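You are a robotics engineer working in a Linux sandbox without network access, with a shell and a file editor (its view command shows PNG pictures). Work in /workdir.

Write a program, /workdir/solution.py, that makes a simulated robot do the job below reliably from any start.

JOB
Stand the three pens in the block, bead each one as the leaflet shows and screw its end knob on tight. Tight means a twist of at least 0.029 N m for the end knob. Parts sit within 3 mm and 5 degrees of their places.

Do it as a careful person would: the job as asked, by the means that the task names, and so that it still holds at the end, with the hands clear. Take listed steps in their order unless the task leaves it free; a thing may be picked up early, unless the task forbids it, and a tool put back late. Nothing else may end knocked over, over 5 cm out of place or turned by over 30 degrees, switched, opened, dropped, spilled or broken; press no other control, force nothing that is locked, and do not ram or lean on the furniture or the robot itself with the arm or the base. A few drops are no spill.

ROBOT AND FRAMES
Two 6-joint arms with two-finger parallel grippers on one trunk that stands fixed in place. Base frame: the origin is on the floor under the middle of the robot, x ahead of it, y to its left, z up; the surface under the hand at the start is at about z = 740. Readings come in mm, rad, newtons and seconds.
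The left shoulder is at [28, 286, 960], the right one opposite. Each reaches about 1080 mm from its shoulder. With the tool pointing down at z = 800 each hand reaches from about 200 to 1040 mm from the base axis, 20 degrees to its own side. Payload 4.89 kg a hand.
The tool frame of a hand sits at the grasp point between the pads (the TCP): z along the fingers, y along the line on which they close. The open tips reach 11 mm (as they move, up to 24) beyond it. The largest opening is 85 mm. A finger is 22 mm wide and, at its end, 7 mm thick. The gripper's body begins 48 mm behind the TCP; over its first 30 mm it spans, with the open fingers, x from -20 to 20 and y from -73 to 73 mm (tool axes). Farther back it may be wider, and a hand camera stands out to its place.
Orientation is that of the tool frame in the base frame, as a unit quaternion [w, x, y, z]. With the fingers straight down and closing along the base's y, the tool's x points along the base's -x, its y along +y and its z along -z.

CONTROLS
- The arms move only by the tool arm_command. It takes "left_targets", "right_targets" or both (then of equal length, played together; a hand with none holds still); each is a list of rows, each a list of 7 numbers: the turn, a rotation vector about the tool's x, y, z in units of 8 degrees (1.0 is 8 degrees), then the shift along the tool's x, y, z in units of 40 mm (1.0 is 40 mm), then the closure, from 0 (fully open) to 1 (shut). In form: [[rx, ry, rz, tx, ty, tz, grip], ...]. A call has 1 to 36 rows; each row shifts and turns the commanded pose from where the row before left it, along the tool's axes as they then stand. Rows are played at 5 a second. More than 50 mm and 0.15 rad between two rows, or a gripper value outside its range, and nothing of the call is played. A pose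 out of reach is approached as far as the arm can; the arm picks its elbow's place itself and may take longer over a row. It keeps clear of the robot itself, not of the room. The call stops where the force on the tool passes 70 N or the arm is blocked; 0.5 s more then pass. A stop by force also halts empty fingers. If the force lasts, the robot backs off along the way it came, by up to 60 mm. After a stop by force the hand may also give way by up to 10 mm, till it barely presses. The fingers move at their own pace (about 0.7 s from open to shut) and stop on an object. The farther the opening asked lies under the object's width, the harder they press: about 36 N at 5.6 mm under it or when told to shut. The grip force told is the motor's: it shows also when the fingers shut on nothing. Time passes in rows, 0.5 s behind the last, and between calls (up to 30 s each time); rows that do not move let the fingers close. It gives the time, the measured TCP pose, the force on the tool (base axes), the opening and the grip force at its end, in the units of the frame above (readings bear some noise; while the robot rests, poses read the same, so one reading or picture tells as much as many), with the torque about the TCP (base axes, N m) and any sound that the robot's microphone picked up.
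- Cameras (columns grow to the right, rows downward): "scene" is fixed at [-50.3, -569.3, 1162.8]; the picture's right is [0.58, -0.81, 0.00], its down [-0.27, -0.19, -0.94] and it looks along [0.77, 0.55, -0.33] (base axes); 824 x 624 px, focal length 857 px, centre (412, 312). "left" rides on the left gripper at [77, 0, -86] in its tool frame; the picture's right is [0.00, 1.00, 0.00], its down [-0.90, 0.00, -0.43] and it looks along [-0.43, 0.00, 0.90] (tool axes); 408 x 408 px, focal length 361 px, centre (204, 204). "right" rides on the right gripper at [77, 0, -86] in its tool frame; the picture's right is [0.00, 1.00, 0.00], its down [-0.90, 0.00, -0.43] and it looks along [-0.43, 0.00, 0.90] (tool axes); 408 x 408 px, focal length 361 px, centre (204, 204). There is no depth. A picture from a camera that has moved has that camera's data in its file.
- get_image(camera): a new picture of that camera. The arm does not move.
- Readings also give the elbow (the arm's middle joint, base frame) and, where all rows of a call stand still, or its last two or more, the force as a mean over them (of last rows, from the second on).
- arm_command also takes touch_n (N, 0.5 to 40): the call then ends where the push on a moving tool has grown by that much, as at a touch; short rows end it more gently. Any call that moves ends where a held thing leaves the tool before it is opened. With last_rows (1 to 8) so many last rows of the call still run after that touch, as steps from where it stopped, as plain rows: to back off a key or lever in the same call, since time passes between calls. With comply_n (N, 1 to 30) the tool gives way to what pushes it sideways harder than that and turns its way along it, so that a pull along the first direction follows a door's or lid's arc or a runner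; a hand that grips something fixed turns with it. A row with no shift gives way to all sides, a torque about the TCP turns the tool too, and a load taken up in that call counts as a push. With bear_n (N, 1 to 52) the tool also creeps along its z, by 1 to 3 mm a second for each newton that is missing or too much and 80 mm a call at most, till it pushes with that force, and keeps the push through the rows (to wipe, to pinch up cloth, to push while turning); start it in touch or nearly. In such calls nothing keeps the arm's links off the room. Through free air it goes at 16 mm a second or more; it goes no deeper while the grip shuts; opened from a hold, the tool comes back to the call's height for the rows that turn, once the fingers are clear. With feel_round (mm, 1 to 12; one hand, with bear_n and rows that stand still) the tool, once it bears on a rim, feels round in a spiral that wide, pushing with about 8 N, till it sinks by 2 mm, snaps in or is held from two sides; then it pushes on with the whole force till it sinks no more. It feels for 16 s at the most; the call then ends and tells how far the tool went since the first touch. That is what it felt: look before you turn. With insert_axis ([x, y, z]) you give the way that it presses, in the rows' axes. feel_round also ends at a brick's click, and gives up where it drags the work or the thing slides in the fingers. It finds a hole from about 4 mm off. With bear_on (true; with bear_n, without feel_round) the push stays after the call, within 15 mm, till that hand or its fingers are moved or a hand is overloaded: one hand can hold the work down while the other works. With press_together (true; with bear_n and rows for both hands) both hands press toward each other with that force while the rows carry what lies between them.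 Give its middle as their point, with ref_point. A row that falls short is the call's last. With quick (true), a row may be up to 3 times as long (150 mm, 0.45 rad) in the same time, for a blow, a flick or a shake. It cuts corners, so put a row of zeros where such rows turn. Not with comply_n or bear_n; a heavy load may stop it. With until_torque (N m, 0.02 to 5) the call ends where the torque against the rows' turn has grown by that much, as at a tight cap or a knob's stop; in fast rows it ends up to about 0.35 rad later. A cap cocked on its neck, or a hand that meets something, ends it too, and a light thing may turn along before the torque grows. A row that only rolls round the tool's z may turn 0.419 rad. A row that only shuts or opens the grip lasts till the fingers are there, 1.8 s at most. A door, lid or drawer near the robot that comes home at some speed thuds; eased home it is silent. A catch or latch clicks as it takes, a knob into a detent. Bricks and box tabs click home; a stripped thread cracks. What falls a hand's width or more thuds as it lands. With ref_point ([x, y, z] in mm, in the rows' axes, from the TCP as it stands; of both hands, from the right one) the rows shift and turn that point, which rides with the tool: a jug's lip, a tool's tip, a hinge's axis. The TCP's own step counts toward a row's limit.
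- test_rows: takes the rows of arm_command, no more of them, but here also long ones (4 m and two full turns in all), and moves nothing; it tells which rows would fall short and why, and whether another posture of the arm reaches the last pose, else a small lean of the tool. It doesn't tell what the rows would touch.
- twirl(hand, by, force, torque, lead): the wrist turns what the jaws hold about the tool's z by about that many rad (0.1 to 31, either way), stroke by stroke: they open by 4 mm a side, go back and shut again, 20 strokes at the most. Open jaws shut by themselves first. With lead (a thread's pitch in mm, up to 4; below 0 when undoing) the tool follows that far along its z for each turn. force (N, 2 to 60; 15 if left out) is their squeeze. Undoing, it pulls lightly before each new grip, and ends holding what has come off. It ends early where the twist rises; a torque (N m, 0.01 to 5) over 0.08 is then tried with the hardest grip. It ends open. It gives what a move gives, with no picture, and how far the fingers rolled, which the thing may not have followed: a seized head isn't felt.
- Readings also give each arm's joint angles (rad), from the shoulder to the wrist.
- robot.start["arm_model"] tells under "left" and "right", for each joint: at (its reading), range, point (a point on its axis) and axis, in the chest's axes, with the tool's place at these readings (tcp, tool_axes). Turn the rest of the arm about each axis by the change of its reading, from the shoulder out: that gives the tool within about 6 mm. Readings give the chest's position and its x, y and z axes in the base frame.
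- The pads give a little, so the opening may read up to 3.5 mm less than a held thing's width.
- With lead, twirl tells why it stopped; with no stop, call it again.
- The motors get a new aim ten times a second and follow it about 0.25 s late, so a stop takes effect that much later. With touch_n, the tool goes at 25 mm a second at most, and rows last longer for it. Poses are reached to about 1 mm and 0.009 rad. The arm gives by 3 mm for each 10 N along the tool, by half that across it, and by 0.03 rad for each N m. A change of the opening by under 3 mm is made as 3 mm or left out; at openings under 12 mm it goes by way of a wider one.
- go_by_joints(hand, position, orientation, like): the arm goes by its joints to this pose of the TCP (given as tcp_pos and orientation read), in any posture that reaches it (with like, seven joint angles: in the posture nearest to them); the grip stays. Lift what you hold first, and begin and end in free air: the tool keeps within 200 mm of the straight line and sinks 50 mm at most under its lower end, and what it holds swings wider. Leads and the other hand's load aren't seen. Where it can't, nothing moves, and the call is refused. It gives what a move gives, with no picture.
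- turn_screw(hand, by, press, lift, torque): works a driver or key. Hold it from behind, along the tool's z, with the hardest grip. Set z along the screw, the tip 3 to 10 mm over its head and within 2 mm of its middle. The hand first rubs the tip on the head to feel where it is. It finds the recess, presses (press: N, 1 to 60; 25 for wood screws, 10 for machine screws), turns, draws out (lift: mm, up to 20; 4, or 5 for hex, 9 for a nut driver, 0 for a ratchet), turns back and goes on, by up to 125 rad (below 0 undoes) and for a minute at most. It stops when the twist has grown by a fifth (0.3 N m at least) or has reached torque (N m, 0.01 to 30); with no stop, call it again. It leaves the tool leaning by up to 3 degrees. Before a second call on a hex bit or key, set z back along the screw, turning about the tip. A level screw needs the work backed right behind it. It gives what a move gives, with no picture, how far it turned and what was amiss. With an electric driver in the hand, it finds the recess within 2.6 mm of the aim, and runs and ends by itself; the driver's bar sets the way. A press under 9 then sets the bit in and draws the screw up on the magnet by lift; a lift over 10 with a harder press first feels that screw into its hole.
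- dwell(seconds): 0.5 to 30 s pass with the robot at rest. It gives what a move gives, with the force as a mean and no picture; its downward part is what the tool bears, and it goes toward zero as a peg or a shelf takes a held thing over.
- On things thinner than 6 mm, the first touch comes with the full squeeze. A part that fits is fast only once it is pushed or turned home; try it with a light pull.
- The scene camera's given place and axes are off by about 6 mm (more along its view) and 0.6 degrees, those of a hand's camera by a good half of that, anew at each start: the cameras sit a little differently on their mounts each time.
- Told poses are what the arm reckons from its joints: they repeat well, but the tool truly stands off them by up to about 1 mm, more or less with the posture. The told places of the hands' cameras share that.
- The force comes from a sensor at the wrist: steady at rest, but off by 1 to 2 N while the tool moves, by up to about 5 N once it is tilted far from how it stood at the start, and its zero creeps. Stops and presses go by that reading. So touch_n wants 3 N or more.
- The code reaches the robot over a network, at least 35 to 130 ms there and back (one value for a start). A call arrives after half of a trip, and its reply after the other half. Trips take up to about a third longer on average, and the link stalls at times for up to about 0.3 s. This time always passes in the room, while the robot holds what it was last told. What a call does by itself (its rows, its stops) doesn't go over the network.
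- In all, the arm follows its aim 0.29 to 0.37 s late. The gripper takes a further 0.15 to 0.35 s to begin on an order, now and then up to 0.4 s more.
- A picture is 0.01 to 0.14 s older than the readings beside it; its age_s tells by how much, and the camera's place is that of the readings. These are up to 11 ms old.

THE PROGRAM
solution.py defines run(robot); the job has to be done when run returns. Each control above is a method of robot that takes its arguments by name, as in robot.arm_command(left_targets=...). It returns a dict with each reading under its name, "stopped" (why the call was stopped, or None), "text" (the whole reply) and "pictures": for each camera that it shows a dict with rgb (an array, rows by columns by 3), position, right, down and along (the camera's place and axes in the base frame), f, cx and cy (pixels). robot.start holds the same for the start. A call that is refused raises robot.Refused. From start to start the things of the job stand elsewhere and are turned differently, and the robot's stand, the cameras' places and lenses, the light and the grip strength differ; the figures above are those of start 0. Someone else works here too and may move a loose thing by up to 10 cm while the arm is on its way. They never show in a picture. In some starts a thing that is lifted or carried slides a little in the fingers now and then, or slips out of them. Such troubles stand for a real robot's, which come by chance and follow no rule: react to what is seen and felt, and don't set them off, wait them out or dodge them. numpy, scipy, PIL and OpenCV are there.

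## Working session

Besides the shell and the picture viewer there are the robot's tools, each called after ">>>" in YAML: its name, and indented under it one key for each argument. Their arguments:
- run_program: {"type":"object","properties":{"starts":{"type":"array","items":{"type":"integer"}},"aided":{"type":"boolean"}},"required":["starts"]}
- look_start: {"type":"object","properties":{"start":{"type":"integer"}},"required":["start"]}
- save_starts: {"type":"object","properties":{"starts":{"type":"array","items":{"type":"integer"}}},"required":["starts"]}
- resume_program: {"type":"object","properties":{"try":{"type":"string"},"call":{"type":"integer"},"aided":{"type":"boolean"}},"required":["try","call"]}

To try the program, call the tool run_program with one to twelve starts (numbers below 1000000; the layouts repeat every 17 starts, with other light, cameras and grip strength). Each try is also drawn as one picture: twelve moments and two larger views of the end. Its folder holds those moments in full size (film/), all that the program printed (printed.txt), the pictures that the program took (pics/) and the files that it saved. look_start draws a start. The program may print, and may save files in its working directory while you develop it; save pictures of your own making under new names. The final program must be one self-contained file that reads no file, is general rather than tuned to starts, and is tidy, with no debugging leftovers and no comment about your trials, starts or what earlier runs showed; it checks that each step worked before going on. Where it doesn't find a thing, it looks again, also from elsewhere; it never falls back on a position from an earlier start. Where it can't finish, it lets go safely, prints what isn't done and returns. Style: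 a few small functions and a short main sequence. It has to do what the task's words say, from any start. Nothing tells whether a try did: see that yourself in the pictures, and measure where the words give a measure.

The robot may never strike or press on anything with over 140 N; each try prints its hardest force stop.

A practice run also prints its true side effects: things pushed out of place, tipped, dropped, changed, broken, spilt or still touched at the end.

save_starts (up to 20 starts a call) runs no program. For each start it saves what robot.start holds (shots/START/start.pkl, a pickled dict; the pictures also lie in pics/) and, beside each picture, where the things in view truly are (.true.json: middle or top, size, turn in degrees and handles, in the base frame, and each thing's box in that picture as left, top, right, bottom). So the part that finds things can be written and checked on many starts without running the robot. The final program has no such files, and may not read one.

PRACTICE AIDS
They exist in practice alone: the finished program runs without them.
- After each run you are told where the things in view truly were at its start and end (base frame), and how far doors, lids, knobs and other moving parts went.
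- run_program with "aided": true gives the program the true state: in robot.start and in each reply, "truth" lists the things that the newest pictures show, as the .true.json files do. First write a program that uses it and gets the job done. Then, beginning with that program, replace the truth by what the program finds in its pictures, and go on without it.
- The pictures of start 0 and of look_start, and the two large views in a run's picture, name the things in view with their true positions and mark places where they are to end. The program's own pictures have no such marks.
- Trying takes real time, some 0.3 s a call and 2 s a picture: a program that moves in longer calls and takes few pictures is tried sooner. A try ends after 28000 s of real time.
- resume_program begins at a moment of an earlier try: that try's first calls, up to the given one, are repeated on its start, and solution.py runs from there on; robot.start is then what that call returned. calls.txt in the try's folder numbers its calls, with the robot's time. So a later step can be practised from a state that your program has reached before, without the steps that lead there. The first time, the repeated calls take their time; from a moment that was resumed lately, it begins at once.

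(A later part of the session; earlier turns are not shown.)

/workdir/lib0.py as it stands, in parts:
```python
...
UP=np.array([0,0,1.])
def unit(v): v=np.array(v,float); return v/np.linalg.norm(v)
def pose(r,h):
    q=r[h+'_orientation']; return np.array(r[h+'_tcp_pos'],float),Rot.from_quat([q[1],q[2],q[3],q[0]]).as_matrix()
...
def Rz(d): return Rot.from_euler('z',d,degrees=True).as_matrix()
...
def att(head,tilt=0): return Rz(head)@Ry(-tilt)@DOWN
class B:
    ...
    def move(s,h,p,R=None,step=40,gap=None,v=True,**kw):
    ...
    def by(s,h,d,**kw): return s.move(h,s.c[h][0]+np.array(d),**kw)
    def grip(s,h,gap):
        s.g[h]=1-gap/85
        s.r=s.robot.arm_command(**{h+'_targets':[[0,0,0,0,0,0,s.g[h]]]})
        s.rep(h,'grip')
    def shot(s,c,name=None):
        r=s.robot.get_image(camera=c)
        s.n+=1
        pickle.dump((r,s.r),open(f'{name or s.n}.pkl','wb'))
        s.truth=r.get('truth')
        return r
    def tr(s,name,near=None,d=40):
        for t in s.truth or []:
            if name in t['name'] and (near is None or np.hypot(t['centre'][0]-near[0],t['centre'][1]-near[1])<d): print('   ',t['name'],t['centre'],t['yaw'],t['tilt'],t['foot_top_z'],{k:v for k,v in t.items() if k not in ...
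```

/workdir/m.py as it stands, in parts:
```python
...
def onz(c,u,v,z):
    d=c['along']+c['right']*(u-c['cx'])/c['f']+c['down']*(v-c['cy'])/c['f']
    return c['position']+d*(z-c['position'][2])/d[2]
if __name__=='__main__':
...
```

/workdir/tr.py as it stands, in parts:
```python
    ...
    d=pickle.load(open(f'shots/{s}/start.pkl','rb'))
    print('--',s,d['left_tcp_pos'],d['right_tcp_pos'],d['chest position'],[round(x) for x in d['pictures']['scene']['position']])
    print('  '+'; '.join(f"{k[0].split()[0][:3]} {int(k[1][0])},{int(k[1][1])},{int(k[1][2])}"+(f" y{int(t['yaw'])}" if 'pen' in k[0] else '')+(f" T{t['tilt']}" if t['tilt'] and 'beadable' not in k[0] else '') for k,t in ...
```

```bash
cd /workdir; D=$(ls -d runs/* | tail -1); head -26 $D/printed.txt | cut -c1-250
```

```text
grip l t 125.6 [652.9, -6.5, 819.2] F [-3.4, 0.8, 2.1] T [0.18, -0.37, 0.37] gap 10.4 35.9 [] 
e[ 0.  -0.1  8.6] r t 130.3 [653.8, -18.5, 906.5] F [-0.6, 0.2, 0.8] T [-0.03, -0.06, 0.04] gap 12.5 35.7 [] STOP
    end knob [654.0, -19.0, 889.0] -179.0 1 [882.0, 895.0] {}
    beadable pen [653.0, -18.0, 814.0] -172.0 0 [747.0, 882.0] {}
[(0.37, 0.04), (0.38, 0.03), (0.4, 0.04), (0.38, 0.04), (0.4, 0.04), (0.39, 0.04), (0.41, 0.04), (0.36, 0.04)]
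0 0 Tz 0.38 0.04 F [-3.4, 0.9, 1.9] [-0.2, 0.3, -0.7] 906.5 []
0 1 Tz 0.4 0.05 F [-3.6, 0.9, 1.9] [-0.3, 0.1, -0.9] 906.5 []
0 2 Tz 0.38 0.04 F [-3.5, 0.9, 1.9] [0.2, -0.8, -0.4] 906.4 []
0 3 Tz 0.38 0.04 F [-3.3, 0.7, 2.1] [0.0, -0.6, -0.2] 906.4 []
0 4 Tz 0.38 0.03 F [-3.5, 1.0, 2.6] [-0.4, -0.9, -0.8] 906.3 []
0 5 Tz 0.37 0.02 F [-3.3, 0.8, 2.0] [-0.1, -0.2, -0.9] 906.3 []
    end knob [653.0, -18.0, 888.0] 1.0 1 [881.0, 895.0] {}
    beadable pen [653.0, -18.0, 814.0] -172.0 0 [747.0, 882.0] {}
open Tz 0.4 0.01 F [-3.5, 0.7, 2.2] [0.0, 0.6, -0.7] 906.6 []
shut Tz 0.39 0.0 F [-2.9, 1.0, 2.1] [-0.3, 0.8, -0.5] 906.6 []
1 0 Tz 0.4 0.02 F [-2.0, -0.7, 2.2] [-2.3, 1.3, -1.3] 906.6 []
1 1 Tz 0.43 0.03 F [-1.8, 0.5, 2.4] [-3.3, -0.1, -0.3] 906.6 []
1 2 Tz 0.42 0.02 F [-2.3, -0.9, 2.2] [-2.0, 1.6, -0.7] 906.6 []
1 3 Tz 0.38 0.03 F [-1.9, -1.8, 2.7] [-1.5, 2.0, -0.6] 906.5 []
1 4 Tz 0.36 0.03 F [-2.3, -1.2, 2.6] [-1.0, 1.6, -0.5] 906.5 []
1 5 Tz 0.39 0.03 F [-2.3, -1.9, 2.9] [-1.9, 2.0, -0.6] 906.4 []
    end knob [653.0, -19.0, 884.0] -179.0 1 [877.0, 891.0] {}
    beadable pen [653.0, -18.0, 814.0] -172.0 0 [747.0, 882.0] {}
open Tz 0.39 0.01 F [-3.2, 0.6, 2.3] [0.1, 0.6, -0.7] 906.6 []
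shut Tz 0.42 0.02 F [-2.6, 0.4, 2.4] [-1.0, 1.1, -0.6] 906.7 []
2 0 Tz 0.4 0.04 F [-1.6, 1.3, 2.2] [-2.8, -1.8, -0.8] 906.7 []
```

```bash
cd /workdir; tail -1 runs/007_start0/calls.txt; cat lib0.py > solution.py; cat >> solution.py <<'E'
def run(robot):
    b=B(robot)
    hole=np.array([653,-18,787.])
    def log(tag):
        r=b.r
        print(tag,r['left_ft_torque'][2],r['right_ft_torque'][2],'F',r['right_ft_force'],r['right_tcp_pos'][2],[l[:150] for l in r['text'].split('\n') if not l.startswith(('left','right','clock','chest'))])
    def cmd(rows,tag,**k):
        b.r=robot.arm_command(right_targets=rows,**k); log(tag)
    cmd([[0,0,0,0,0,-1/40,1]]*3,'pull'); b.shot('right'); b.tr('knob',hole,15);b.tr('beadable',hole,15)
    cmd([[0,0,0,0,0,1/40,1]]*3,'back')
    for s in range(6):
        for i in range(3):
            cmd([[0,0,60/8/5,0,0,0,1.0]]*5,f'{s} {i}',bear_n=4)
        b.shot('right'); b.tr('knob',hole,15)
        b.r=robot.arm_command(right_targets=[[0,0,0,0,0,0,1-22/85]])
        cmd([[0,0,-2.5,0,0,0,1-22/85]]*9,'open')
        cmd([[0,0,0,0,0,0,1]],'shut')
E
```

```text
162 210.2 s arm_command
```

>>> resume_program:
  try: "runs/007_start0"
  call: 162
  aided: true

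```text
start 0: the program ran to its end; ended at 282 s after 45 calls; force stops 0; side effects: pen teal is still touched; pen bead small black is still touched; pen knob1 is still touched; picture: runs/008_start0/film.png
truly, at the start (base frame, mm): pen block middle [653.0, -18.0, 763.0], turned 166.0 degrees; beadable pen middle [674.0, 267.0, 761.0], turned -95.0 degrees; small bead middle [631.0, -261.0, 755.0], turned -70.0 degrees; large bead middle [495.0, -174.0, 757.0], turned 115.0 degrees; hexagon bead middle [581.0, -282.0, 755.0], turned 91.0 degrees; beadable pen middle [669.0, 214.0, 761.0], turned -95.0 degrees; hexagon bead middle [651.0, -120.0, 755.0], turned -128.0 degrees; large bead middle [581.0, -222.0, 757.0], turned 91.0 degrees; small bead middle [495.0, -213.0, 755.0], turned -108.0 degrees; beadable pen middle [679.0, 319.0, 761.0], turned -95.0 degrees; large bead middle [516.0, -273.0, 757.0], turned 33.0 degrees; small bead middle [567.0, -90.0, 748.0], turned 106.0 degrees; hexagon bead middle [494.0, -128.0, 755.0], turned -160.0 degrees; end knob middle [460.0, -163.0, 755.0], turned 91.0 degrees; end knob middle [461.0, -223.0, 755.0], turned 91.0 degrees; end knob middle [461.0, -283.0, 755.0], turned 91.0 degrees
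truly, at the end (base frame, mm): pen block middle [652.0, -17.0, 763.0], turned 165.0 degrees; beadable pen middle [674.0, 267.0, 761.0], turned -95.0 degrees; small bead middle [631.0, -261.0, 755.0], turned -70.0 degrees; large bead middle [495.0, -174.0, 757.0], turned 115.0 degrees; hexagon bead middle [581.0, -282.0, 755.0], turned 91.0 degrees; beadable pen middle [653.0, -18.0, 814.0], turned -172.0 degrees; hexagon bead middle [653.0, -19.0, 836.0], turned -89.0 degrees; large bead middle [653.0, -19.0, 852.0], turned 109.0 degrees; small bead middle [654.0, -19.0, 868.0], turned -136.0 degrees; beadable pen middle [679.0, 319.0, 761.0], turned -95.0 degrees; large bead middle [516.0, -273.0, 757.0], turned 33.0 degrees; small bead middle [567.0, -90.0, 748.0], turned 106.0 degrees; hexagon bead middle [494.0, -128.0, 755.0], turned -160.0 degrees; end knob middle [460.0, -163.0, 755.0], turned 91.0 degrees; end knob middle [654.0, -20.0, 882.0], turned 16.0 degrees; end knob middle [461.0, -283.0, 755.0], turned 91.0 degrees
pull 0.45 0.03 F [-0.3, -0.2, -4.4] 907.6 []
    end knob [653.0, -18.0, 885.0] 1.0 0 [878.0, 892.0] {}
    beadable pen [653.0, -18.0, 815.0] -172.0 0 [748.0, 883.0] {}
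back 0.46 0.03 F [-0.7, -0.4, -0.8] 906.8 []
0 0 0.49 0.02 F [-2.7, 0.9, 2.5] 906.6 []
0 1 0.46 0.03 F [-2.0, -0.6, 5.0] 906.6 []
0 2 0.51 0.02 F [-1.8, -0.1, 5.5] 906.6 []
    end knob [653.0, -19.0, 883.0] -178.0 0 [876.0, 890.0] {}
open 0.5 0.03 F [-0.9, 0.4, -1.0] 903.6 []
shut 0.48 0.02 F [-2.2, 0.6, -0.7] 903.5 []
1 0 0.51 0.03 F [-2.3, 0.1, 3.6] 903.4 []
1 1 0.47 0.02 F [-1.7, 1.1, 3.6] 903.3 []
1 2 0.48 0.02 F [-1.5, -0.2, 3.7] 903.2 []
    end knob [653.0, -19.0, 883.0] 1.0 0 [876.0, 890.0] {}
open 0.43 0.02 F [-0.7, 0.1, -0.7] 901.2 []
shut 0.44 0.02 F [-1.6, 0.0, -0.3] 901.3 []
2 0 0.44 0.05 F [-1.6, 1.0, 4.2] 901.1 []
2 1 0.46 0.02 F [-1.8, -0.6, 3.5] 901.1 []
2 2 0.48 0.04 F [-1.2, -0.3, 3.8] 901.0 []
    end knob [653.0, -18.0, 883.0] -178.0 0 [876.0, 890.0] {}
open 0.44 0.03 F [0.5, 0.3, -1.6] 898.5 []
shut 0.45 0.02 F [0.3, -0.2, -1.5] 898.5 []
3 0 0.47 0.03 F [-1.9, -1.1, 4.1] 898.4 []
3 1 0.43 0.04 F [-1.1, 1.0, 3.6] 898.3 []
3 2 0.43 0.0 F [-2.0, 0.8, 3.9] 898.2 []
    end knob [654.0, -19.0, 883.0] 2.0 0 [876.0, 890.0] {}
open 0.49 0.02 F [-0.6, -0.3, -1.5] 895.9 []
shut 0.5 0.03 F [-1.7, -0.1, -0.7] 895.9 []
4 0 0.44 0.1 F [-1.7, -0.3, 2.9] 895.8 []
4 1 0.46 0.05 F [-1.8, -1.5, 5.4] 895.9 []
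4 2 0.46 0.05 F [-1.6, -0.9, 3.4] 895.9 []
    end knob [653.0, -19.0, 882.0] -177.0 1 [875.0, 889.0] {}
open 0.46 0.02 F [-0.6, 0.2, -0.6] 893.7 []
shut 0.41 0.02 F [-1.3, 1.0, 2.6] 895.4 []
5 0 0.37 0.11 F [-0.7, -1.1, 4.7] 895.6 []
5 1 0.42 0.06 F [-2.2, -1.4, 6.2] 896.0 []
5 2 0.43 0.07 F [-2.6, -1.5, 6.1] 896.0 []
    end knob [653.0, -18.0, 882.0] 5.0 1 [875.0, 889.0] {}
open 0.4 0.02 F [-1.5, -0.4, -1.1] 893.1 []
shut 0.44 0.01 F [-2.2, 0.4, 3.5] 895.6 []
```

```bash
cd /workdir; ls runs; cat lib0.py > solution.py; cat >> solution.py <<'E'
def run(robot):
    b=B(robot)
    hole=np.array([653,-18,787.])
    def extra(): return [l[:200] for l in b.r['text'].split('\n') if not l.startswith(('left_','right_','clock','chest','right joints','left joints'))]
    def cmd(rows,**k):
        b.r=robot.arm_command(right_targets=rows,**k)
        if extra(): print(extra())
    cmd([[0,0,0,0,0,0,1-22/85]]); cmd([[0,0,0,0,0,1/40,1-22/85]]*3); cmd([[0,0,0,0,0,0,1]])
    for s in range(7):
        T=[]
        for i in range(9):
            cmd([[0,0,20/8/2,0,0,0.5/36/40,1.0]]*2); T.append(b.r['right_ft_torque'][2])
        print(s,T,b.r['right_ft_force'],b.r['right_tcp_pos'])
        b.shot('right'); b.tr('knob',hole,15); b.tr('beadable',hole,15)
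        cmd([[0,0,0,0,0,0,1-22/85]])
        cmd([[0,0,-2.5,0,0,0,1-22/85]]*9)
        cmd([[0,0,0,0,0,0,1]])
E
```

```text
002_start0
003_start0
004_start0
005_start0
006_start0
007_start0
008_start0
```

>>> resume_program:
  try: "runs/007_start0"
  call: 162
  aided: true

```text
start 0: the program ran to its end; ended at 330 s after 94 calls; force stops 0; side effects: pen teal is still touched; pen knob1 is still touched; picture: runs/009_start0/film.png
truly, at the start (base frame, mm): pen block middle [653.0, -18.0, 763.0], turned 166.0 degrees; beadable pen middle [674.0, 267.0, 761.0], turned -95.0 degrees; small bead middle [631.0, -261.0, 755.0], turned -70.0 degrees; large bead middle [495.0, -174.0, 757.0], turned 115.0 degrees; hexagon bead middle [581.0, -282.0, 755.0], turned 91.0 degrees; beadable pen middle [669.0, 214.0, 761.0], turned -95.0 degrees; hexagon bead middle [651.0, -120.0, 755.0], turned -128.0 degrees; large bead middle [581.0, -222.0, 757.0], turned 91.0 degrees; small bead middle [495.0, -213.0, 755.0], turned -108.0 degrees; beadable pen middle [679.0, 319.0, 761.0], turned -95.0 degrees; large bead middle [516.0, -273.0, 757.0], turned 33.0 degrees; small bead middle [567.0, -90.0, 748.0], turned 106.0 degrees; hexagon bead middle [494.0, -128.0, 755.0], turned -160.0 degrees; end knob middle [460.0, -163.0, 755.0], turned 91.0 degrees; end knob middle [461.0, -223.0, 755.0], turned 91.0 degrees; end knob middle [461.0, -283.0, 755.0], turned 91.0 degrees
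truly, at the end (base frame, mm): pen block middle [653.0, -18.0, 763.0], turned 166.0 degrees; beadable pen middle [674.0, 267.0, 761.0], turned -95.0 degrees; small bead middle [631.0, -261.0, 755.0], turned -70.0 degrees; large bead middle [495.0, -174.0, 757.0], turned 115.0 degrees; hexagon bead middle [581.0, -282.0, 755.0], turned 91.0 degrees; beadable pen middle [653.0, -18.0, 814.0], turned -171.0 degrees; hexagon bead middle [654.0, -19.0, 836.0], turned -88.0 degrees; large bead middle [653.0, -19.0, 852.0], turned 122.0 degrees; small bead middle [653.0, -19.0, 868.0], turned -73.0 degrees; beadable pen middle [679.0, 319.0, 761.0], turned -95.0 degrees; large bead middle [516.0, -273.0, 757.0], turned 33.0 degrees; small bead middle [567.0, -90.0, 748.0], turned 106.0 degrees; hexagon bead middle [494.0, -128.0, 755.0], turned -160.0 degrees; end knob middle [460.0, -163.0, 755.0], turned 91.0 degrees; end knob middle [654.0, -19.0, 882.0], turned -177.0 degrees; end knob middle [461.0, -283.0, 755.0], turned 91.0 degrees
0 [0.03, 0.03, 0.01, 0.02, 0.04, 0.02, 0.04, 0.01, 0.03] [-1.3, 1.7, -0.7] [653.4, -18.5, 903.3]
    end knob [653.0, -19.0, 883.0] -178.0 0 [876.0, 890.0] {}
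    beadable pen [653.0, -18.0, 814.0] -172.0 0 [747.0, 882.0] {}
1 [0.03, 0.04, 0.01, 0.04, 0.04, 0.02, 0.03, 0.03, 0.03] [-1.7, 1.0, -0.6] [653.3, -18.7, 903.3]
    end knob [653.0, -19.0, 883.0] 2.0 0 [876.0, 890.0] {}
    beadable pen [653.0, -18.0, 814.0] -172.0 0 [747.0, 882.0] {}
2 [0.04, 0.04, 0.03, 0.05, 0.04, 0.04, 0.02, 0.03, 0.02] [-0.8, 1.8, -0.4] [653.6, -19.0, 903.1]
    end knob [653.0, -19.0, 883.0] -178.0 0 [876.0, 890.0] {}
    beadable pen [653.0, -18.0, 814.0] -172.0 1 [747.0, 882.0] {}
3 [0.02, 0.02, 0.02, 0.01, 0.04, 0.04, 0.02, 0.03, 0.04] [-0.3, 1.0, -0.3] [653.3, -18.8, 903.1]
    end knob [653.0, -19.0, 883.0] 2.0 0 [876.0, 890.0] {}
    beadable pen [653.0, -18.0, 814.0] -172.0 0 [747.0, 882.0] {}
4 [0.05, 0.02, 0.03, 0.02, 0.02, 0.03, 0.04, 0.04, 0.03] [-1.1, 0.9, -0.9] [653.7, -18.6, 903.1]
    end knob [653.0, -19.0, 882.0] -178.0 1 [875.0, 889.0] {}
    beadable pen [653.0, -19.0, 814.0] -172.0 1 [747.0, 882.0] {}
5 [0.02, 0.03, 0.05, 0.02, 0.02, 0.03, 0.03, 0.03, 0.01] [-1.0, 1.3, -1.2] [653.5, -18.7, 903.1]
    end knob [653.0, -19.0, 882.0] 3.0 0 [875.0, 889.0] {}
    beadable pen [653.0, -18.0, 814.0] -171.0 1 [747.0, 882.0] {}
6 [0.02, 0.02, 0.02, 0.06, 0.03, 0.02, 0.03, 0.03, 0.04] [-1.1, 0.9, -1.0] [653.7, -18.4, 903.3]
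    end knob [653.0, -19.0, 882.0] -177.0 1 [875.0, 889.0] {}
    beadable pen [653.0, -18.0, 814.0] -171.0 0 [747.0, 882.0] {}
```

```bash
cd /workdir; tail -1 runs/009_start0/calls.txt; python3 - <<'E'
s=open('solution.py').read()
s=s.replace("    cmd([[0,0,0,0,0,0,1-22/85]]); cmd([[0,0,0,0,0,1/40,1-22/85]]*3); cmd([[0,0,0,0,0,0,1]])\n","").replace("range(7)","range(6)").replace("0.5/36","0.4/36")
open('solution.py','w').write(s)
E
```

```text
256 329.8 s arm_command
```

>>> resume_program:
  try: "runs/009_start0"
  call: 256
  aided: true

```text
start 0: the program ran to its end; ended at 432 s after 78 calls; force stops 0; side effects: pen teal is still touched; pen knob1 is still touched; picture: runs/010_start0/film.png
truly, at the start (base frame, mm): pen block middle [653.0, -18.0, 763.0], turned 166.0 degrees; beadable pen middle [674.0, 267.0, 761.0], turned -95.0 degrees; small bead middle [631.0, -261.0, 755.0], turned -70.0 degrees; large bead middle [495.0, -174.0, 757.0], turned 115.0 degrees; hexagon bead middle [581.0, -282.0, 755.0], turned 91.0 degrees; beadable pen middle [669.0, 214.0, 761.0], turned -95.0 degrees; hexagon bead middle [651.0, -120.0, 755.0], turned -128.0 degrees; large bead middle [581.0, -222.0, 757.0], turned 91.0 degrees; small bead middle [495.0, -213.0, 755.0], turned -108.0 degrees; beadable pen middle [679.0, 319.0, 761.0], turned -95.0 degrees; large bead middle [516.0, -273.0, 757.0], turned 33.0 degrees; small bead middle [567.0, -90.0, 748.0], turned 106.0 degrees; hexagon bead middle [494.0, -128.0, 755.0], turned -160.0 degrees; end knob middle [460.0, -163.0, 755.0], turned 91.0 degrees; end knob middle [461.0, -223.0, 755.0], turned 91.0 degrees; end knob middle [461.0, -283.0, 755.0], turned 91.0 degrees
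truly, at the end (base frame, mm): pen block middle [653.0, -18.0, 763.0], turned 166.0 degrees; beadable pen middle [674.0, 267.0, 761.0], turned -95.0 degrees; small bead middle [631.0, -261.0, 755.0], turned -70.0 degrees; large bead middle [495.0, -174.0, 757.0], turned 115.0 degrees; hexagon bead middle [581.0, -282.0, 755.0], turned 91.0 degrees; beadable pen middle [653.0, -18.0, 814.0], turned 149.0 degrees; hexagon bead middle [653.0, -18.0, 836.0], turned -128.0 degrees; large bead middle [653.0, -18.0, 852.0], turned 81.0 degrees; small bead middle [653.0, -18.0, 868.0], turned -114.0 degrees; beadable pen middle [679.0, 319.0, 761.0], turned -95.0 degrees; large bead middle [516.0, -273.0, 757.0], turned 33.0 degrees; small bead middle [567.0, -90.0, 748.0], turned 106.0 degrees; hexagon bead middle [494.0, -128.0, 755.0], turned -160.0 degrees; end knob middle [460.0, -163.0, 755.0], turned 91.0 degrees; end knob middle [654.0, -18.0, 882.0], turned -159.0 degrees; end knob middle [461.0, -283.0, 755.0], turned 91.0 degrees
0 [0.03, 0.02, 0.04, 0.03, 0.02, 0.06, 0.03, 0.06, 0.05] [-0.2, 0.6, -1.3] [653.4, -18.6, 903.2]
    end knob [653.0, -19.0, 882.0] 4.0 1 [875.0, 889.0] {}
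    beadable pen [653.0, -18.0, 814.0] -172.0 1 [747.0, 882.0] {}
1 [0.06, 0.1, 0.15, 0.16, 0.17, 0.19, 0.12, 0.08, 0.18] [-1.8, 0.1, 3.3] [653.8, -19.4, 905.2]
    end knob [653.0, -18.0, 882.0] -97.0 0 [875.0, 889.0] {}
    beadable pen [653.0, -18.0, 814.0] -172.0 0 [747.0, 882.0] {}
2 [0.07, 0.11, 0.12, 0.06, 0.18, 0.07, 0.19, 0.13, 0.09] [-0.9, -1.1, -1.6] [653.4, -18.9, 903.2]
    end knob [653.0, -18.0, 883.0] -114.0 0 [876.0, 889.0] {}
    beadable pen [653.0, -18.0, 815.0] -175.0 0 [748.0, 882.0] {}
3 [0.1, 0.08, 0.14, 0.15, 0.12, 0.05, 0.18, 0.06, 0.21] [-1.6, -0.1, -1.3] [653.4, -18.7, 903.3]
    end knob [653.0, -18.0, 883.0] -153.0 0 [876.0, 890.0] {}
    beadable pen [653.0, -18.0, 815.0] 149.0 0 [748.0, 883.0] {}
4 [0.14, 0.1, 0.17, 0.14, 0.1, 0.16, 0.12, 0.1, 0.17] [-2.8, -0.7, 1.5] [653.3, -18.9, 905.4]
    end knob [653.0, -18.0, 882.0] -156.0 0 [875.0, 889.0] {}
    beadable pen [653.0, -18.0, 814.0] 149.0 0 [747.0, 882.0] {}
5 [0.11, 0.09, 0.19, 0.07, 0.12, 0.18, 0.07, 0.12, 0.18] [-2.0, -0.7, 1.9] [654.1, -19.2, 905.3]
    end knob [654.0, -18.0, 882.0] -160.0 1 [875.0, 889.0] {}
    beadable pen [653.0, -18.0, 814.0] 148.0 1 [747.0, 882.0] {}
```

```bash
cd /workdir; cat lib0.py > solution.py; cat >> solution.py <<'E'
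def run(robot):
    b=B(robot)
    b.move('right',[600,-120,900],att(0),gap=30,v=False)
    b.move('left',[600,60,960],att(-90,62),v=False)
    b.shot('left','side')
    b.move('right',[600,-120,900],att(-90),v=False)
    b.shot('left','front')
    b.grip('right',12); b.shot('left','front12')
    T=[]
    for g in (85,70,55,40,30,20,12):
        b.grip('right',g); b.shot('left',f'g{g}')
E
```

```text
(no output)
```

>>> run_program:
  starts: [0]
  aided: true

```text
start 0: the program ran to its end; ended at 23 s after 21 calls; force stops 0; side effects: none; picture: runs/011_start0/film.png
truly, at the start (base frame, mm): pen block middle [653.0, -18.0, 763.0], turned 166.0 degrees; beadable pen middle [674.0, 267.0, 761.0], turned -95.0 degrees; small bead middle [631.0, -261.0, 755.0], turned -70.0 degrees; large bead middle [495.0, -174.0, 757.0], turned 115.0 degrees; hexagon bead middle [581.0, -282.0, 755.0], turned 91.0 degrees; beadable pen middle [669.0, 214.0, 761.0], turned -95.0 degrees; hexagon bead middle [651.0, -120.0, 755.0], turned -128.0 degrees; large bead middle [581.0, -222.0, 757.0], turned 91.0 degrees; small bead middle [495.0, -213.0, 755.0], turned -108.0 degrees; beadable pen middle [679.0, 319.0, 761.0], turned -95.0 degrees; large bead middle [516.0, -273.0, 757.0], turned 33.0 degrees; small bead middle [567.0, -90.0, 748.0], turned 106.0 degrees; hexagon bead middle [494.0, -128.0, 755.0], turned -160.0 degrees; end knob middle [460.0, -163.0, 755.0], turned 91.0 degrees; end knob middle [461.0, -223.0, 755.0], turned 91.0 degrees; end knob middle [461.0, -283.0, 755.0], turned 91.0 degrees
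truly, at the end (base frame, mm): pen block middle [653.0, -18.0, 763.0], turned 166.0 degrees; beadable pen middle [674.0, 267.0, 761.0], turned -95.0 degrees; small bead middle [631.0, -261.0, 755.0], turned -70.0 degrees; large bead middle [495.0, -174.0, 757.0], turned 115.0 degrees; hexagon bead middle [581.0, -282.0, 755.0], turned 91.0 degrees; beadable pen middle [669.0, 214.0, 761.0], turned -95.0 degrees; hexagon bead middle [651.0, -120.0, 755.0], turned -128.0 degrees; large bead middle [581.0, -222.0, 757.0], turned 91.0 degrees; small bead middle [495.0, -213.0, 755.0], turned -108.0 degrees; beadable pen middle [679.0, 319.0, 761.0], turned -95.0 degrees; large bead middle [516.0, -273.0, 757.0], turned 33.0 degrees; small bead middle [567.0, -90.0, 748.0], turned 106.0 degrees; hexagon bead middle [494.0, -128.0, 755.0], turned -160.0 degrees; end knob middle [460.0, -163.0, 755.0], turned 91.0 degrees; end knob middle [461.0, -223.0, 755.0], turned 91.0 degrees; end knob middle [461.0, -283.0, 755.0], turned 91.0 degrees
grip r t 10.9 [600.1, -120.1, 899.6] F [-0.7, -0.3, 0.4] T [0.04, -0.08, 0.02] gap 12.5 0.1 [] 
grip r t 13.0 [600.1, -120.1, 899.6] F [-0.4, -0.5, 0.3] T [0.06, -0.05, 0.02] gap 85.1 0.0 [] 
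grip r t 14.6 [600.1, -120.1, 899.6] F [-0.6, -0.4, 0.3] T [0.05, -0.07, 0.02] gap 70.4 0.0 [] 
grip r t 16.1 [600.1, -120.1, 899.6] F [-0.6, -0.6, 0.5] T [0.07, -0.07, 0.01] gap 55.2 0.0 [] 
grip r t 18.0 [600.1, -120.1, 899.6] F [-0.6, -0.2, 0.1] T [0.02, -0.07, 0.02] gap 40.3 0.0 [] 
grip r t 19.6 [600.1, -120.1, 899.6] F [-0.8, -0.5, 0.2] T [0.07, -0.11, 0.02] gap 30.4 0.1 [] 
grip r t 21.1 [600.1, -120.1, 899.6] F [-0.4, -0.4, 0.2] T [0.05, -0.04, 0.02] gap 20.3 0.0 [] 
grip r t 22.7 [600.1, -120.1, 899.6] F [-0.5, -0.6, 0.3] T [0.07, -0.05, 0.03] gap 12.5 0.1 []
```

```bash
cd /workdir; cat > g.py <<'E'
import pickle,sys,glob,numpy as np,cv2
from lib0 import *
D=sorted(glob.glob('runs/*'))[-1]
def ortho(name,ax,off=0):
    r,s=pickle.load(open(f'{D}/{name}.pkl','rb')); c=r['pictures']['left']; p,R=pose(s,'right')
    u,z=np.meshgrid(np.arange(-130,130,1/3),np.arange(-190,40,1/3))
    P=p+u[...,None]*R[:,ax]+z[...,None]*R[:,2]+off*R[:,1-ax]-c['position']
    d=P@c['along']; im=cv2.remap(c['rgb'],(c['cx']+c['f']*(P@c['right'])/d-.5).astype('f'),(c['cy']+c['f']*(P@c['down'])/d-.5).astype('f'),cv2.INTER_CUBIC)
    im=(255*(im/255)**.6).astype('u1').copy()
    for k in range(-120,130,20): cv2.line(im,((k+130)*3,0),((k+130)*3,690),(0,255,0) if k else (255,0,0),1); cv2.putText(im,str(k),((k+130)*3,685),0,.4,(255,0,0))
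    for k in range(-180,40,20): cv2.line(im,(0,(k+190)*3),(780,(k+190)*3),(0,255,0) if k else (255,0,0),1); cv2.putText(im,str(k),(0,(k+190)*3),0,.4,(255,0,0))
    return im
cv2.imwrite('v/a.png',np.hstack([ortho('side',0),ortho('front',1,11)])[...,::-1])
E
python3 g.py
```

```text
(no output)
```

View /workdir/v/a.png

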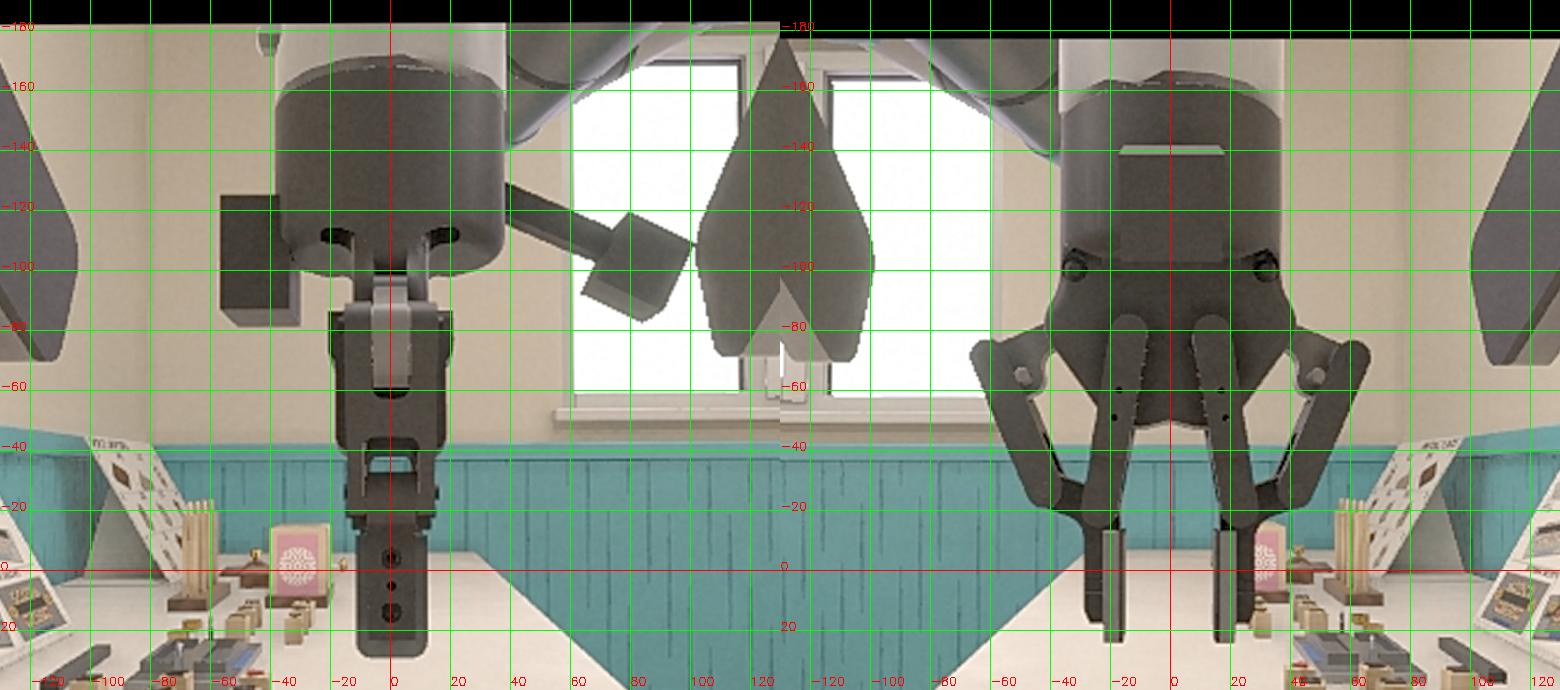

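```bash
cd /workdir; cat > kin.py <<'E'
import numpy as np
from scipy.spatial.transform import Rotation as Rot
from lib0 import att,UP,unit,Rz
SIDE={'left':1,'right':-1}
def skeleton(hand,p,R):
    s=SIDE[hand]; base=np.array([60,420*s,960.]); x,y,z=R.T
    w=p-242*z; d=w-base
    phi=np.arctan2(d[1],d[0])+s*np.arcsin(min(1,134/np.hypot(d[0],d[1])))
    r=np.array([np.cos(phi),np.sin(phi),0]); a=np.cross(UP,r)
    n=unit(np.cross(z,a)); j5=w-100*n; j4=j5+127*s*a
    u,v=(j4-base)@r,j4[2]-base[2]; L=np.hypot(u,v)
    roll=np.degrees(np.arctan2(-y@n,-x@n))
    c=np.clip((425**2+L*L-392**2)/(850*L),-1,1); e=np.arctan2(v,u)+np.arccos(c)
    el=base+425*(np.cos(e)*r+np.sin(e)*UP)-7*s*a
    segs=[(base-138*s*a,el-131*s*a,58),(el-150*s*a,el+5*s*a,65),(el,j4,45),(j4+15*s*a,j5,48),(j5-20*n,w,48),(w-20*z,p-105*z,42),
      (p-65*z+48*y,p-65*z-48*y,24),(p-30*z+28*y,p-30*z-28*y,20),(p-100*z-42*x,p-100*z+82*x,24),(p-10*z,p+8*z,16)]
    S=np.vstack([np.c_[np.linspace(A,Bb,int(np.linalg.norm(A-Bb)/(.6*rad))+2),np.full(int(np.linalg.norm(A-Bb)/(.6*rad))+2,rad)] for A,Bb,rad in segs])
    return S,L,roll,z@a,el
def dist(A,B): return (np.linalg.norm(A[:,None,:3]-B[None,:,:3],axis=2)-A[:,3:4]-B[None,:,3]).min()
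if __name__=='__main__':
    import json
    print(skeleton('left',np.array([653,42.1,881.8]),att(-90,45))[1:], '291,385.1,1315.2 q7 -1.407')
    print(skeleton('right',np.array([652.5,-17.6,902.4]),att(-72.6))[1:], '283.9, -313.8, 1306 q7 1.682')
    for st in range(17):
        th=[t for c in ['scene','left','right'] for t in json.load(open(f'shots/{st}/pics/000_{c}.true.json'))['things']]
        b=[t for t in th if t['name']=='pen block'][0]; c=np.array(b['centre']); ax=Rz(b['yaw'])@[1,0,0]
        out=[]
        for k in(-1,0,1):
            h=c+60*k*ax; h[2]=787; best={}
            for wk,hp in(('left','right'),('right','left')):
                L=skeleton(wk,h+UP*135,att(0))[1]
                opts=[]
                for hd in [b['yaw']+s*90+d for s in(1,-1) for d in(-15,0,15)]:
                    hd=(hd+180)%360-180; R=att(hd,45); H=skeleton(hp,h+20*UP-17*R[:,2],R)
                    if H[1]>805 or abs(H[2])>165 or abs(hd)>125: continue
                    opts.append((round(min(dist(H[0][:-7],skeleton(wk,h+115*UP,att(a))[0][:-7]) for a in range(0,360,30))),hd))
                best[wk]=(round(L),)+(max(opts) if opts else())
            out.append(' '.join(f'{w[0]}{v}' for w,v in best.items() if v[0]<812 and len(v)>1).replace(' ','').replace('.0',''))
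        print(st,out)
E
python3 kin.py
```

```text
(np.float64(520.6083493444635), np.float64(-80.28317305951974), np.float64(-0.7019797182849965), array([ 291.30176308,  384.94245842, 1314.88654972])) 291,385.1,1315.2 q7 -1.407
(np.float64(631.1205909756377), np.float64(-95.9995387693248), np.float64(0.0), array([ 283.47244219, -315.66969013, 1306.19251006])) 283.9, -313.8, 1306 q7 1.682
0 ['l(711,-14,76)r(677,-14,-104)', 'l(657,-14,76)r(637,-14,-104)', 'l(604,-14,76)r(600,-14,-104)']
1 ['l(707,-15,98)r(706,-15,-82)', 'l(753,-15,98)r(759,-15,-82)', 'l(800,-15,98)']
2 ['l(521,-16,115)r(558,-15,-50)', 'l(532,-16,115)r(615,-15,-50)', 'l(549,-16,115)r(672,-15,-50)']
3 ['l(779,-15,21)', 'l(750,-15,21)', 'l(725,-15,21)']
4 ['l(586,-15,8)r(738,-15,8)', 'l(620,-15,8)r(706,-15,8)', 'l(656,-15,8)r(677,-15,8)']
5 ['l(707,-15,-38)', 'l(692,-15,-38)r(784,-15,-38)', 'l(681,-15,-38)r(728,-15,-38)']
6 ['l(566,-15,47)r(637,-15,47)', 'l(619,-15,47)r(629,-15,47)', 'l(673,-15,47)r(626,-15,47)']
7 ['l(761,-14,75)r(793,-14,45)', 'l(703,-14,75)r(766,-14,45)', 'l(645,-14,75)r(743,-14,45)']
8 ['l(594,-14,75)r(554,-14,-105)', 'l(646,-14,75)r(590,-14,-105)', 'l(699,-14,75)r(629,-14,-105)']
9 ['l(720,-14,105)r(690,-14,-75)', 'l(672,-14,105)r(640,-14,-75)', 'l(627,-14,105)r(593,-14,-75)']
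10 ['l(651,-15,112)r(513,-15,-38)', 'l(660,-15,112)r(570,-15,-38)', 'l(673,-15,112)r(628,-15,-38)']
11 ['l(729,-15,110)r(618,-15,-40)', 'l(746,-15,110)r(675,-15,-40)', 'l(767,-15,110)r(733,-15,-40)']
12 ['l(605,-14,74)r(658,-14,44)', 'l(663,-14,74)r(679,-14,44)', 'l(721,-14,74)r(705,-14,44)']
13 ['l(595,-15,108)r(696,-15,-72)', 'l(558,-15,108)r(642,-15,-72)', 'l(524,-15,108)r(591,-15,-72)']
14 ['l(633,-14,104)r(802,-14,-76)', 'l(579,-14,104)r(760,-14,-76)', 'l(526,-14,104)r(720,-14,-76)']
15 ['l(629,-15,-8)r(779,-15,-8)', 'l(631,-15,-8)r(726,-15,-8)', 'l(638,-15,-8)r(675,-15,-8)']
16 ['l(790,-15,100)r(759,-15,-50)', 'l(759,-15,100)r(701,-15,-50)', 'l(730,-15,100)r(643,-15,-50)']
```

```bash
cd /workdir; python3 - <<'E'
s=open('kin.py').read()
s=s.replace("R=att(hd,45); H","R=att(hd,55); H").replace("min(dist(H[0][:-7],skeleton(wk,h+115*UP,att(a))[0][:-7]) for a in range(0,360,30))","min(dd(H[0],skeleton(wk,h+115*UP,att(a))[0]) for a in range(0,360,30))")
s=s.replace("if __name__","def dd(A,B): return min(dist(A[A[:,3]>30],B),dist(A,B[B[:,3]>30]))\nif __name__")
open('kin.py','w').write(s)
E
python3 kin.py | tail -17
```

```text
0 ['l(711,29,91)r(677,29,-89)', 'l(657,29,91)r(637,29,-89)', 'l(604,29,91)r(600,29,-89)']
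1 ['l(707,29,113)r(706,29,-67)', 'l(753,29,113)r(759,29,-67)', 'l(800,29,113)']
2 ['l(521,29,115)r(558,29,-35)', 'l(532,29,115)r(615,29,-35)', 'l(549,29,115)r(672,29,-35)']
3 ['l(779,29,21)', 'l(750,29,21)', 'l(725,29,21)']
4 ['l(586,29,23)r(738,29,23)', 'l(620,29,23)r(706,29,23)', 'l(656,29,23)r(677,29,23)']
5 ['l(707,29,-23)', 'l(692,29,-23)r(784,29,-23)', 'l(681,29,-23)r(728,29,-23)']
6 ['l(566,29,47)r(637,29,32)', 'l(619,29,47)r(629,29,32)', 'l(673,29,47)r(626,29,32)']
7 ['l(761,30,75)r(793,30,45)', 'l(703,30,75)r(766,30,45)', 'l(645,30,75)r(743,30,45)']
8 ['l(594,30,75)r(554,30,-105)', 'l(646,30,75)r(590,30,-105)', 'l(699,30,75)r(629,30,-105)']
9 ['l(720,30,105)r(690,30,-75)', 'l(672,30,105)r(640,30,-75)', 'l(627,30,105)r(593,30,-75)']
10 ['l(651,29,112)r(513,29,-38)', 'l(660,29,112)r(570,29,-38)', 'l(673,29,112)r(628,29,-38)']
11 ['l(729,29,125)r(618,29,-40)', 'l(746,29,125)r(675,29,-40)', 'l(767,29,125)r(733,29,-40)']
12 ['l(605,29,74)r(658,29,-106)', 'l(663,29,74)r(679,29,-106)', 'l(721,29,74)r(705,29,-106)']
13 ['l(595,29,123)r(696,29,-57)', 'l(558,29,123)r(642,29,-57)', 'l(524,29,123)r(591,29,-57)']
14 ['l(633,29,104)r(802,29,-76)', 'l(579,29,104)r(760,29,-76)', 'l(526,29,104)r(720,29,-76)']
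15 ['l(629,29,-8)r(779,29,-8)', 'l(631,29,-8)r(726,29,-8)', 'l(638,29,-8)r(675,29,-8)']
16 ['l(790,29,115)r(759,29,-50)', 'l(759,29,115)r(701,29,-50)', 'l(730,29,115)r(643,29,-50)']
```

```bash
cd /workdir; df -h . | tail -1; cat lib0.py > solution.py; sed -n '/^SIDE/,/^def dist/p' kin.py >> solution.py; cat >> solution.py <<'E'
def run(robot):
    b=B(robot); out=[]; T={}
    def shot(h,tag):
        r=robot.get_image(camera=h); c=dict(r['pictures'][h]); c['png']=cv2.imencode('.png',c.pop('rgb'))[1].tobytes()
        out.append(dict(tag=tag,hand=h,cam=c,truth=r['truth'],read={k:v for k,v in b.r.items() if k not in('pictures','truth','text')}))
        for t in r['truth']: T[(t['name'],tuple(t['centre']))]=t
    def go(h,p,R,**k):
        S=skeleton(h,np.array(p,float),R)
        if S[1]>808 or abs(S[2])>165: return False
        b.move(h,p,R,step=48,v=False,**k); return True
    def over(h,c,tag):
        R=att(0,-25); 
        if go(h,np.array(c)-R@[77,0,-86],R): shot(h,tag)
    home={'left':[480,430,1050],'right':[480,-430,1050]}
    go('right',home['right'],att(0))
    for c in([640,260,1150],[640,60,1150]): over('left',c,'over')
    go('left',home['left'],att(0))
    for c in([590,-80,1150],[590,-260,1150]): over('right',c,'over')
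    blk=[t for t in T.values() if t['name']=='pen block'][0]; c=np.array(blk['centre']); c[2]=787
    def look(h,p,hd,tilt,d,tag):
        R=att(hd,tilt); al=R@[-.43,0,.903]
        if go(h,p-al*d-R@[77,0,-86],R): shot(h,tag)
    def calib(h,s):
        for hd,tilt,d in((0,0,230),(60,0,230),(-60,0,230),(110,0,230),(0,25,220),(70,25,220),(-60,-20,210),(0,-20,200),(0,0,330)):
            look(h,c,hd*s,tilt,d,'calib')
    parts=[t for t in T.values() if 'pen' not in t['name']]
    parts.sort(key=lambda t:t['centre'][1])
    for i,t in enumerate(parts):
        for hd in((-30,60) if i%2 else (60,-30)):
            if go('right',[*t['centre'][:2],820],att(hd)): shot('right',('part',t))
    b.by('right',100*UP,v=False)
    calib('right',1)
    go('right',home['right'],att(0))
    calib('left',-1)
    b.by('left',60*UP,v=False)
    pens=sorted([t for t in T.values() if t['name']=='beadable pen'],key=lambda t:t['centre'][1])
    pc=np.array(pens[1]['centre']); hd=pens[1]['yaw']+90
    look('left',pc,hd,-15,260,'pens'); look('left',pc,hd-50,-5,240,'pens')
    look('left',pc,0,30,330,'leaflet')
    pickle.dump(out,open('data.pkl','wb')); print(len(out),len(T))
E
```

```text
/dev/vda        252G  1.5G   80G   2% /
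```

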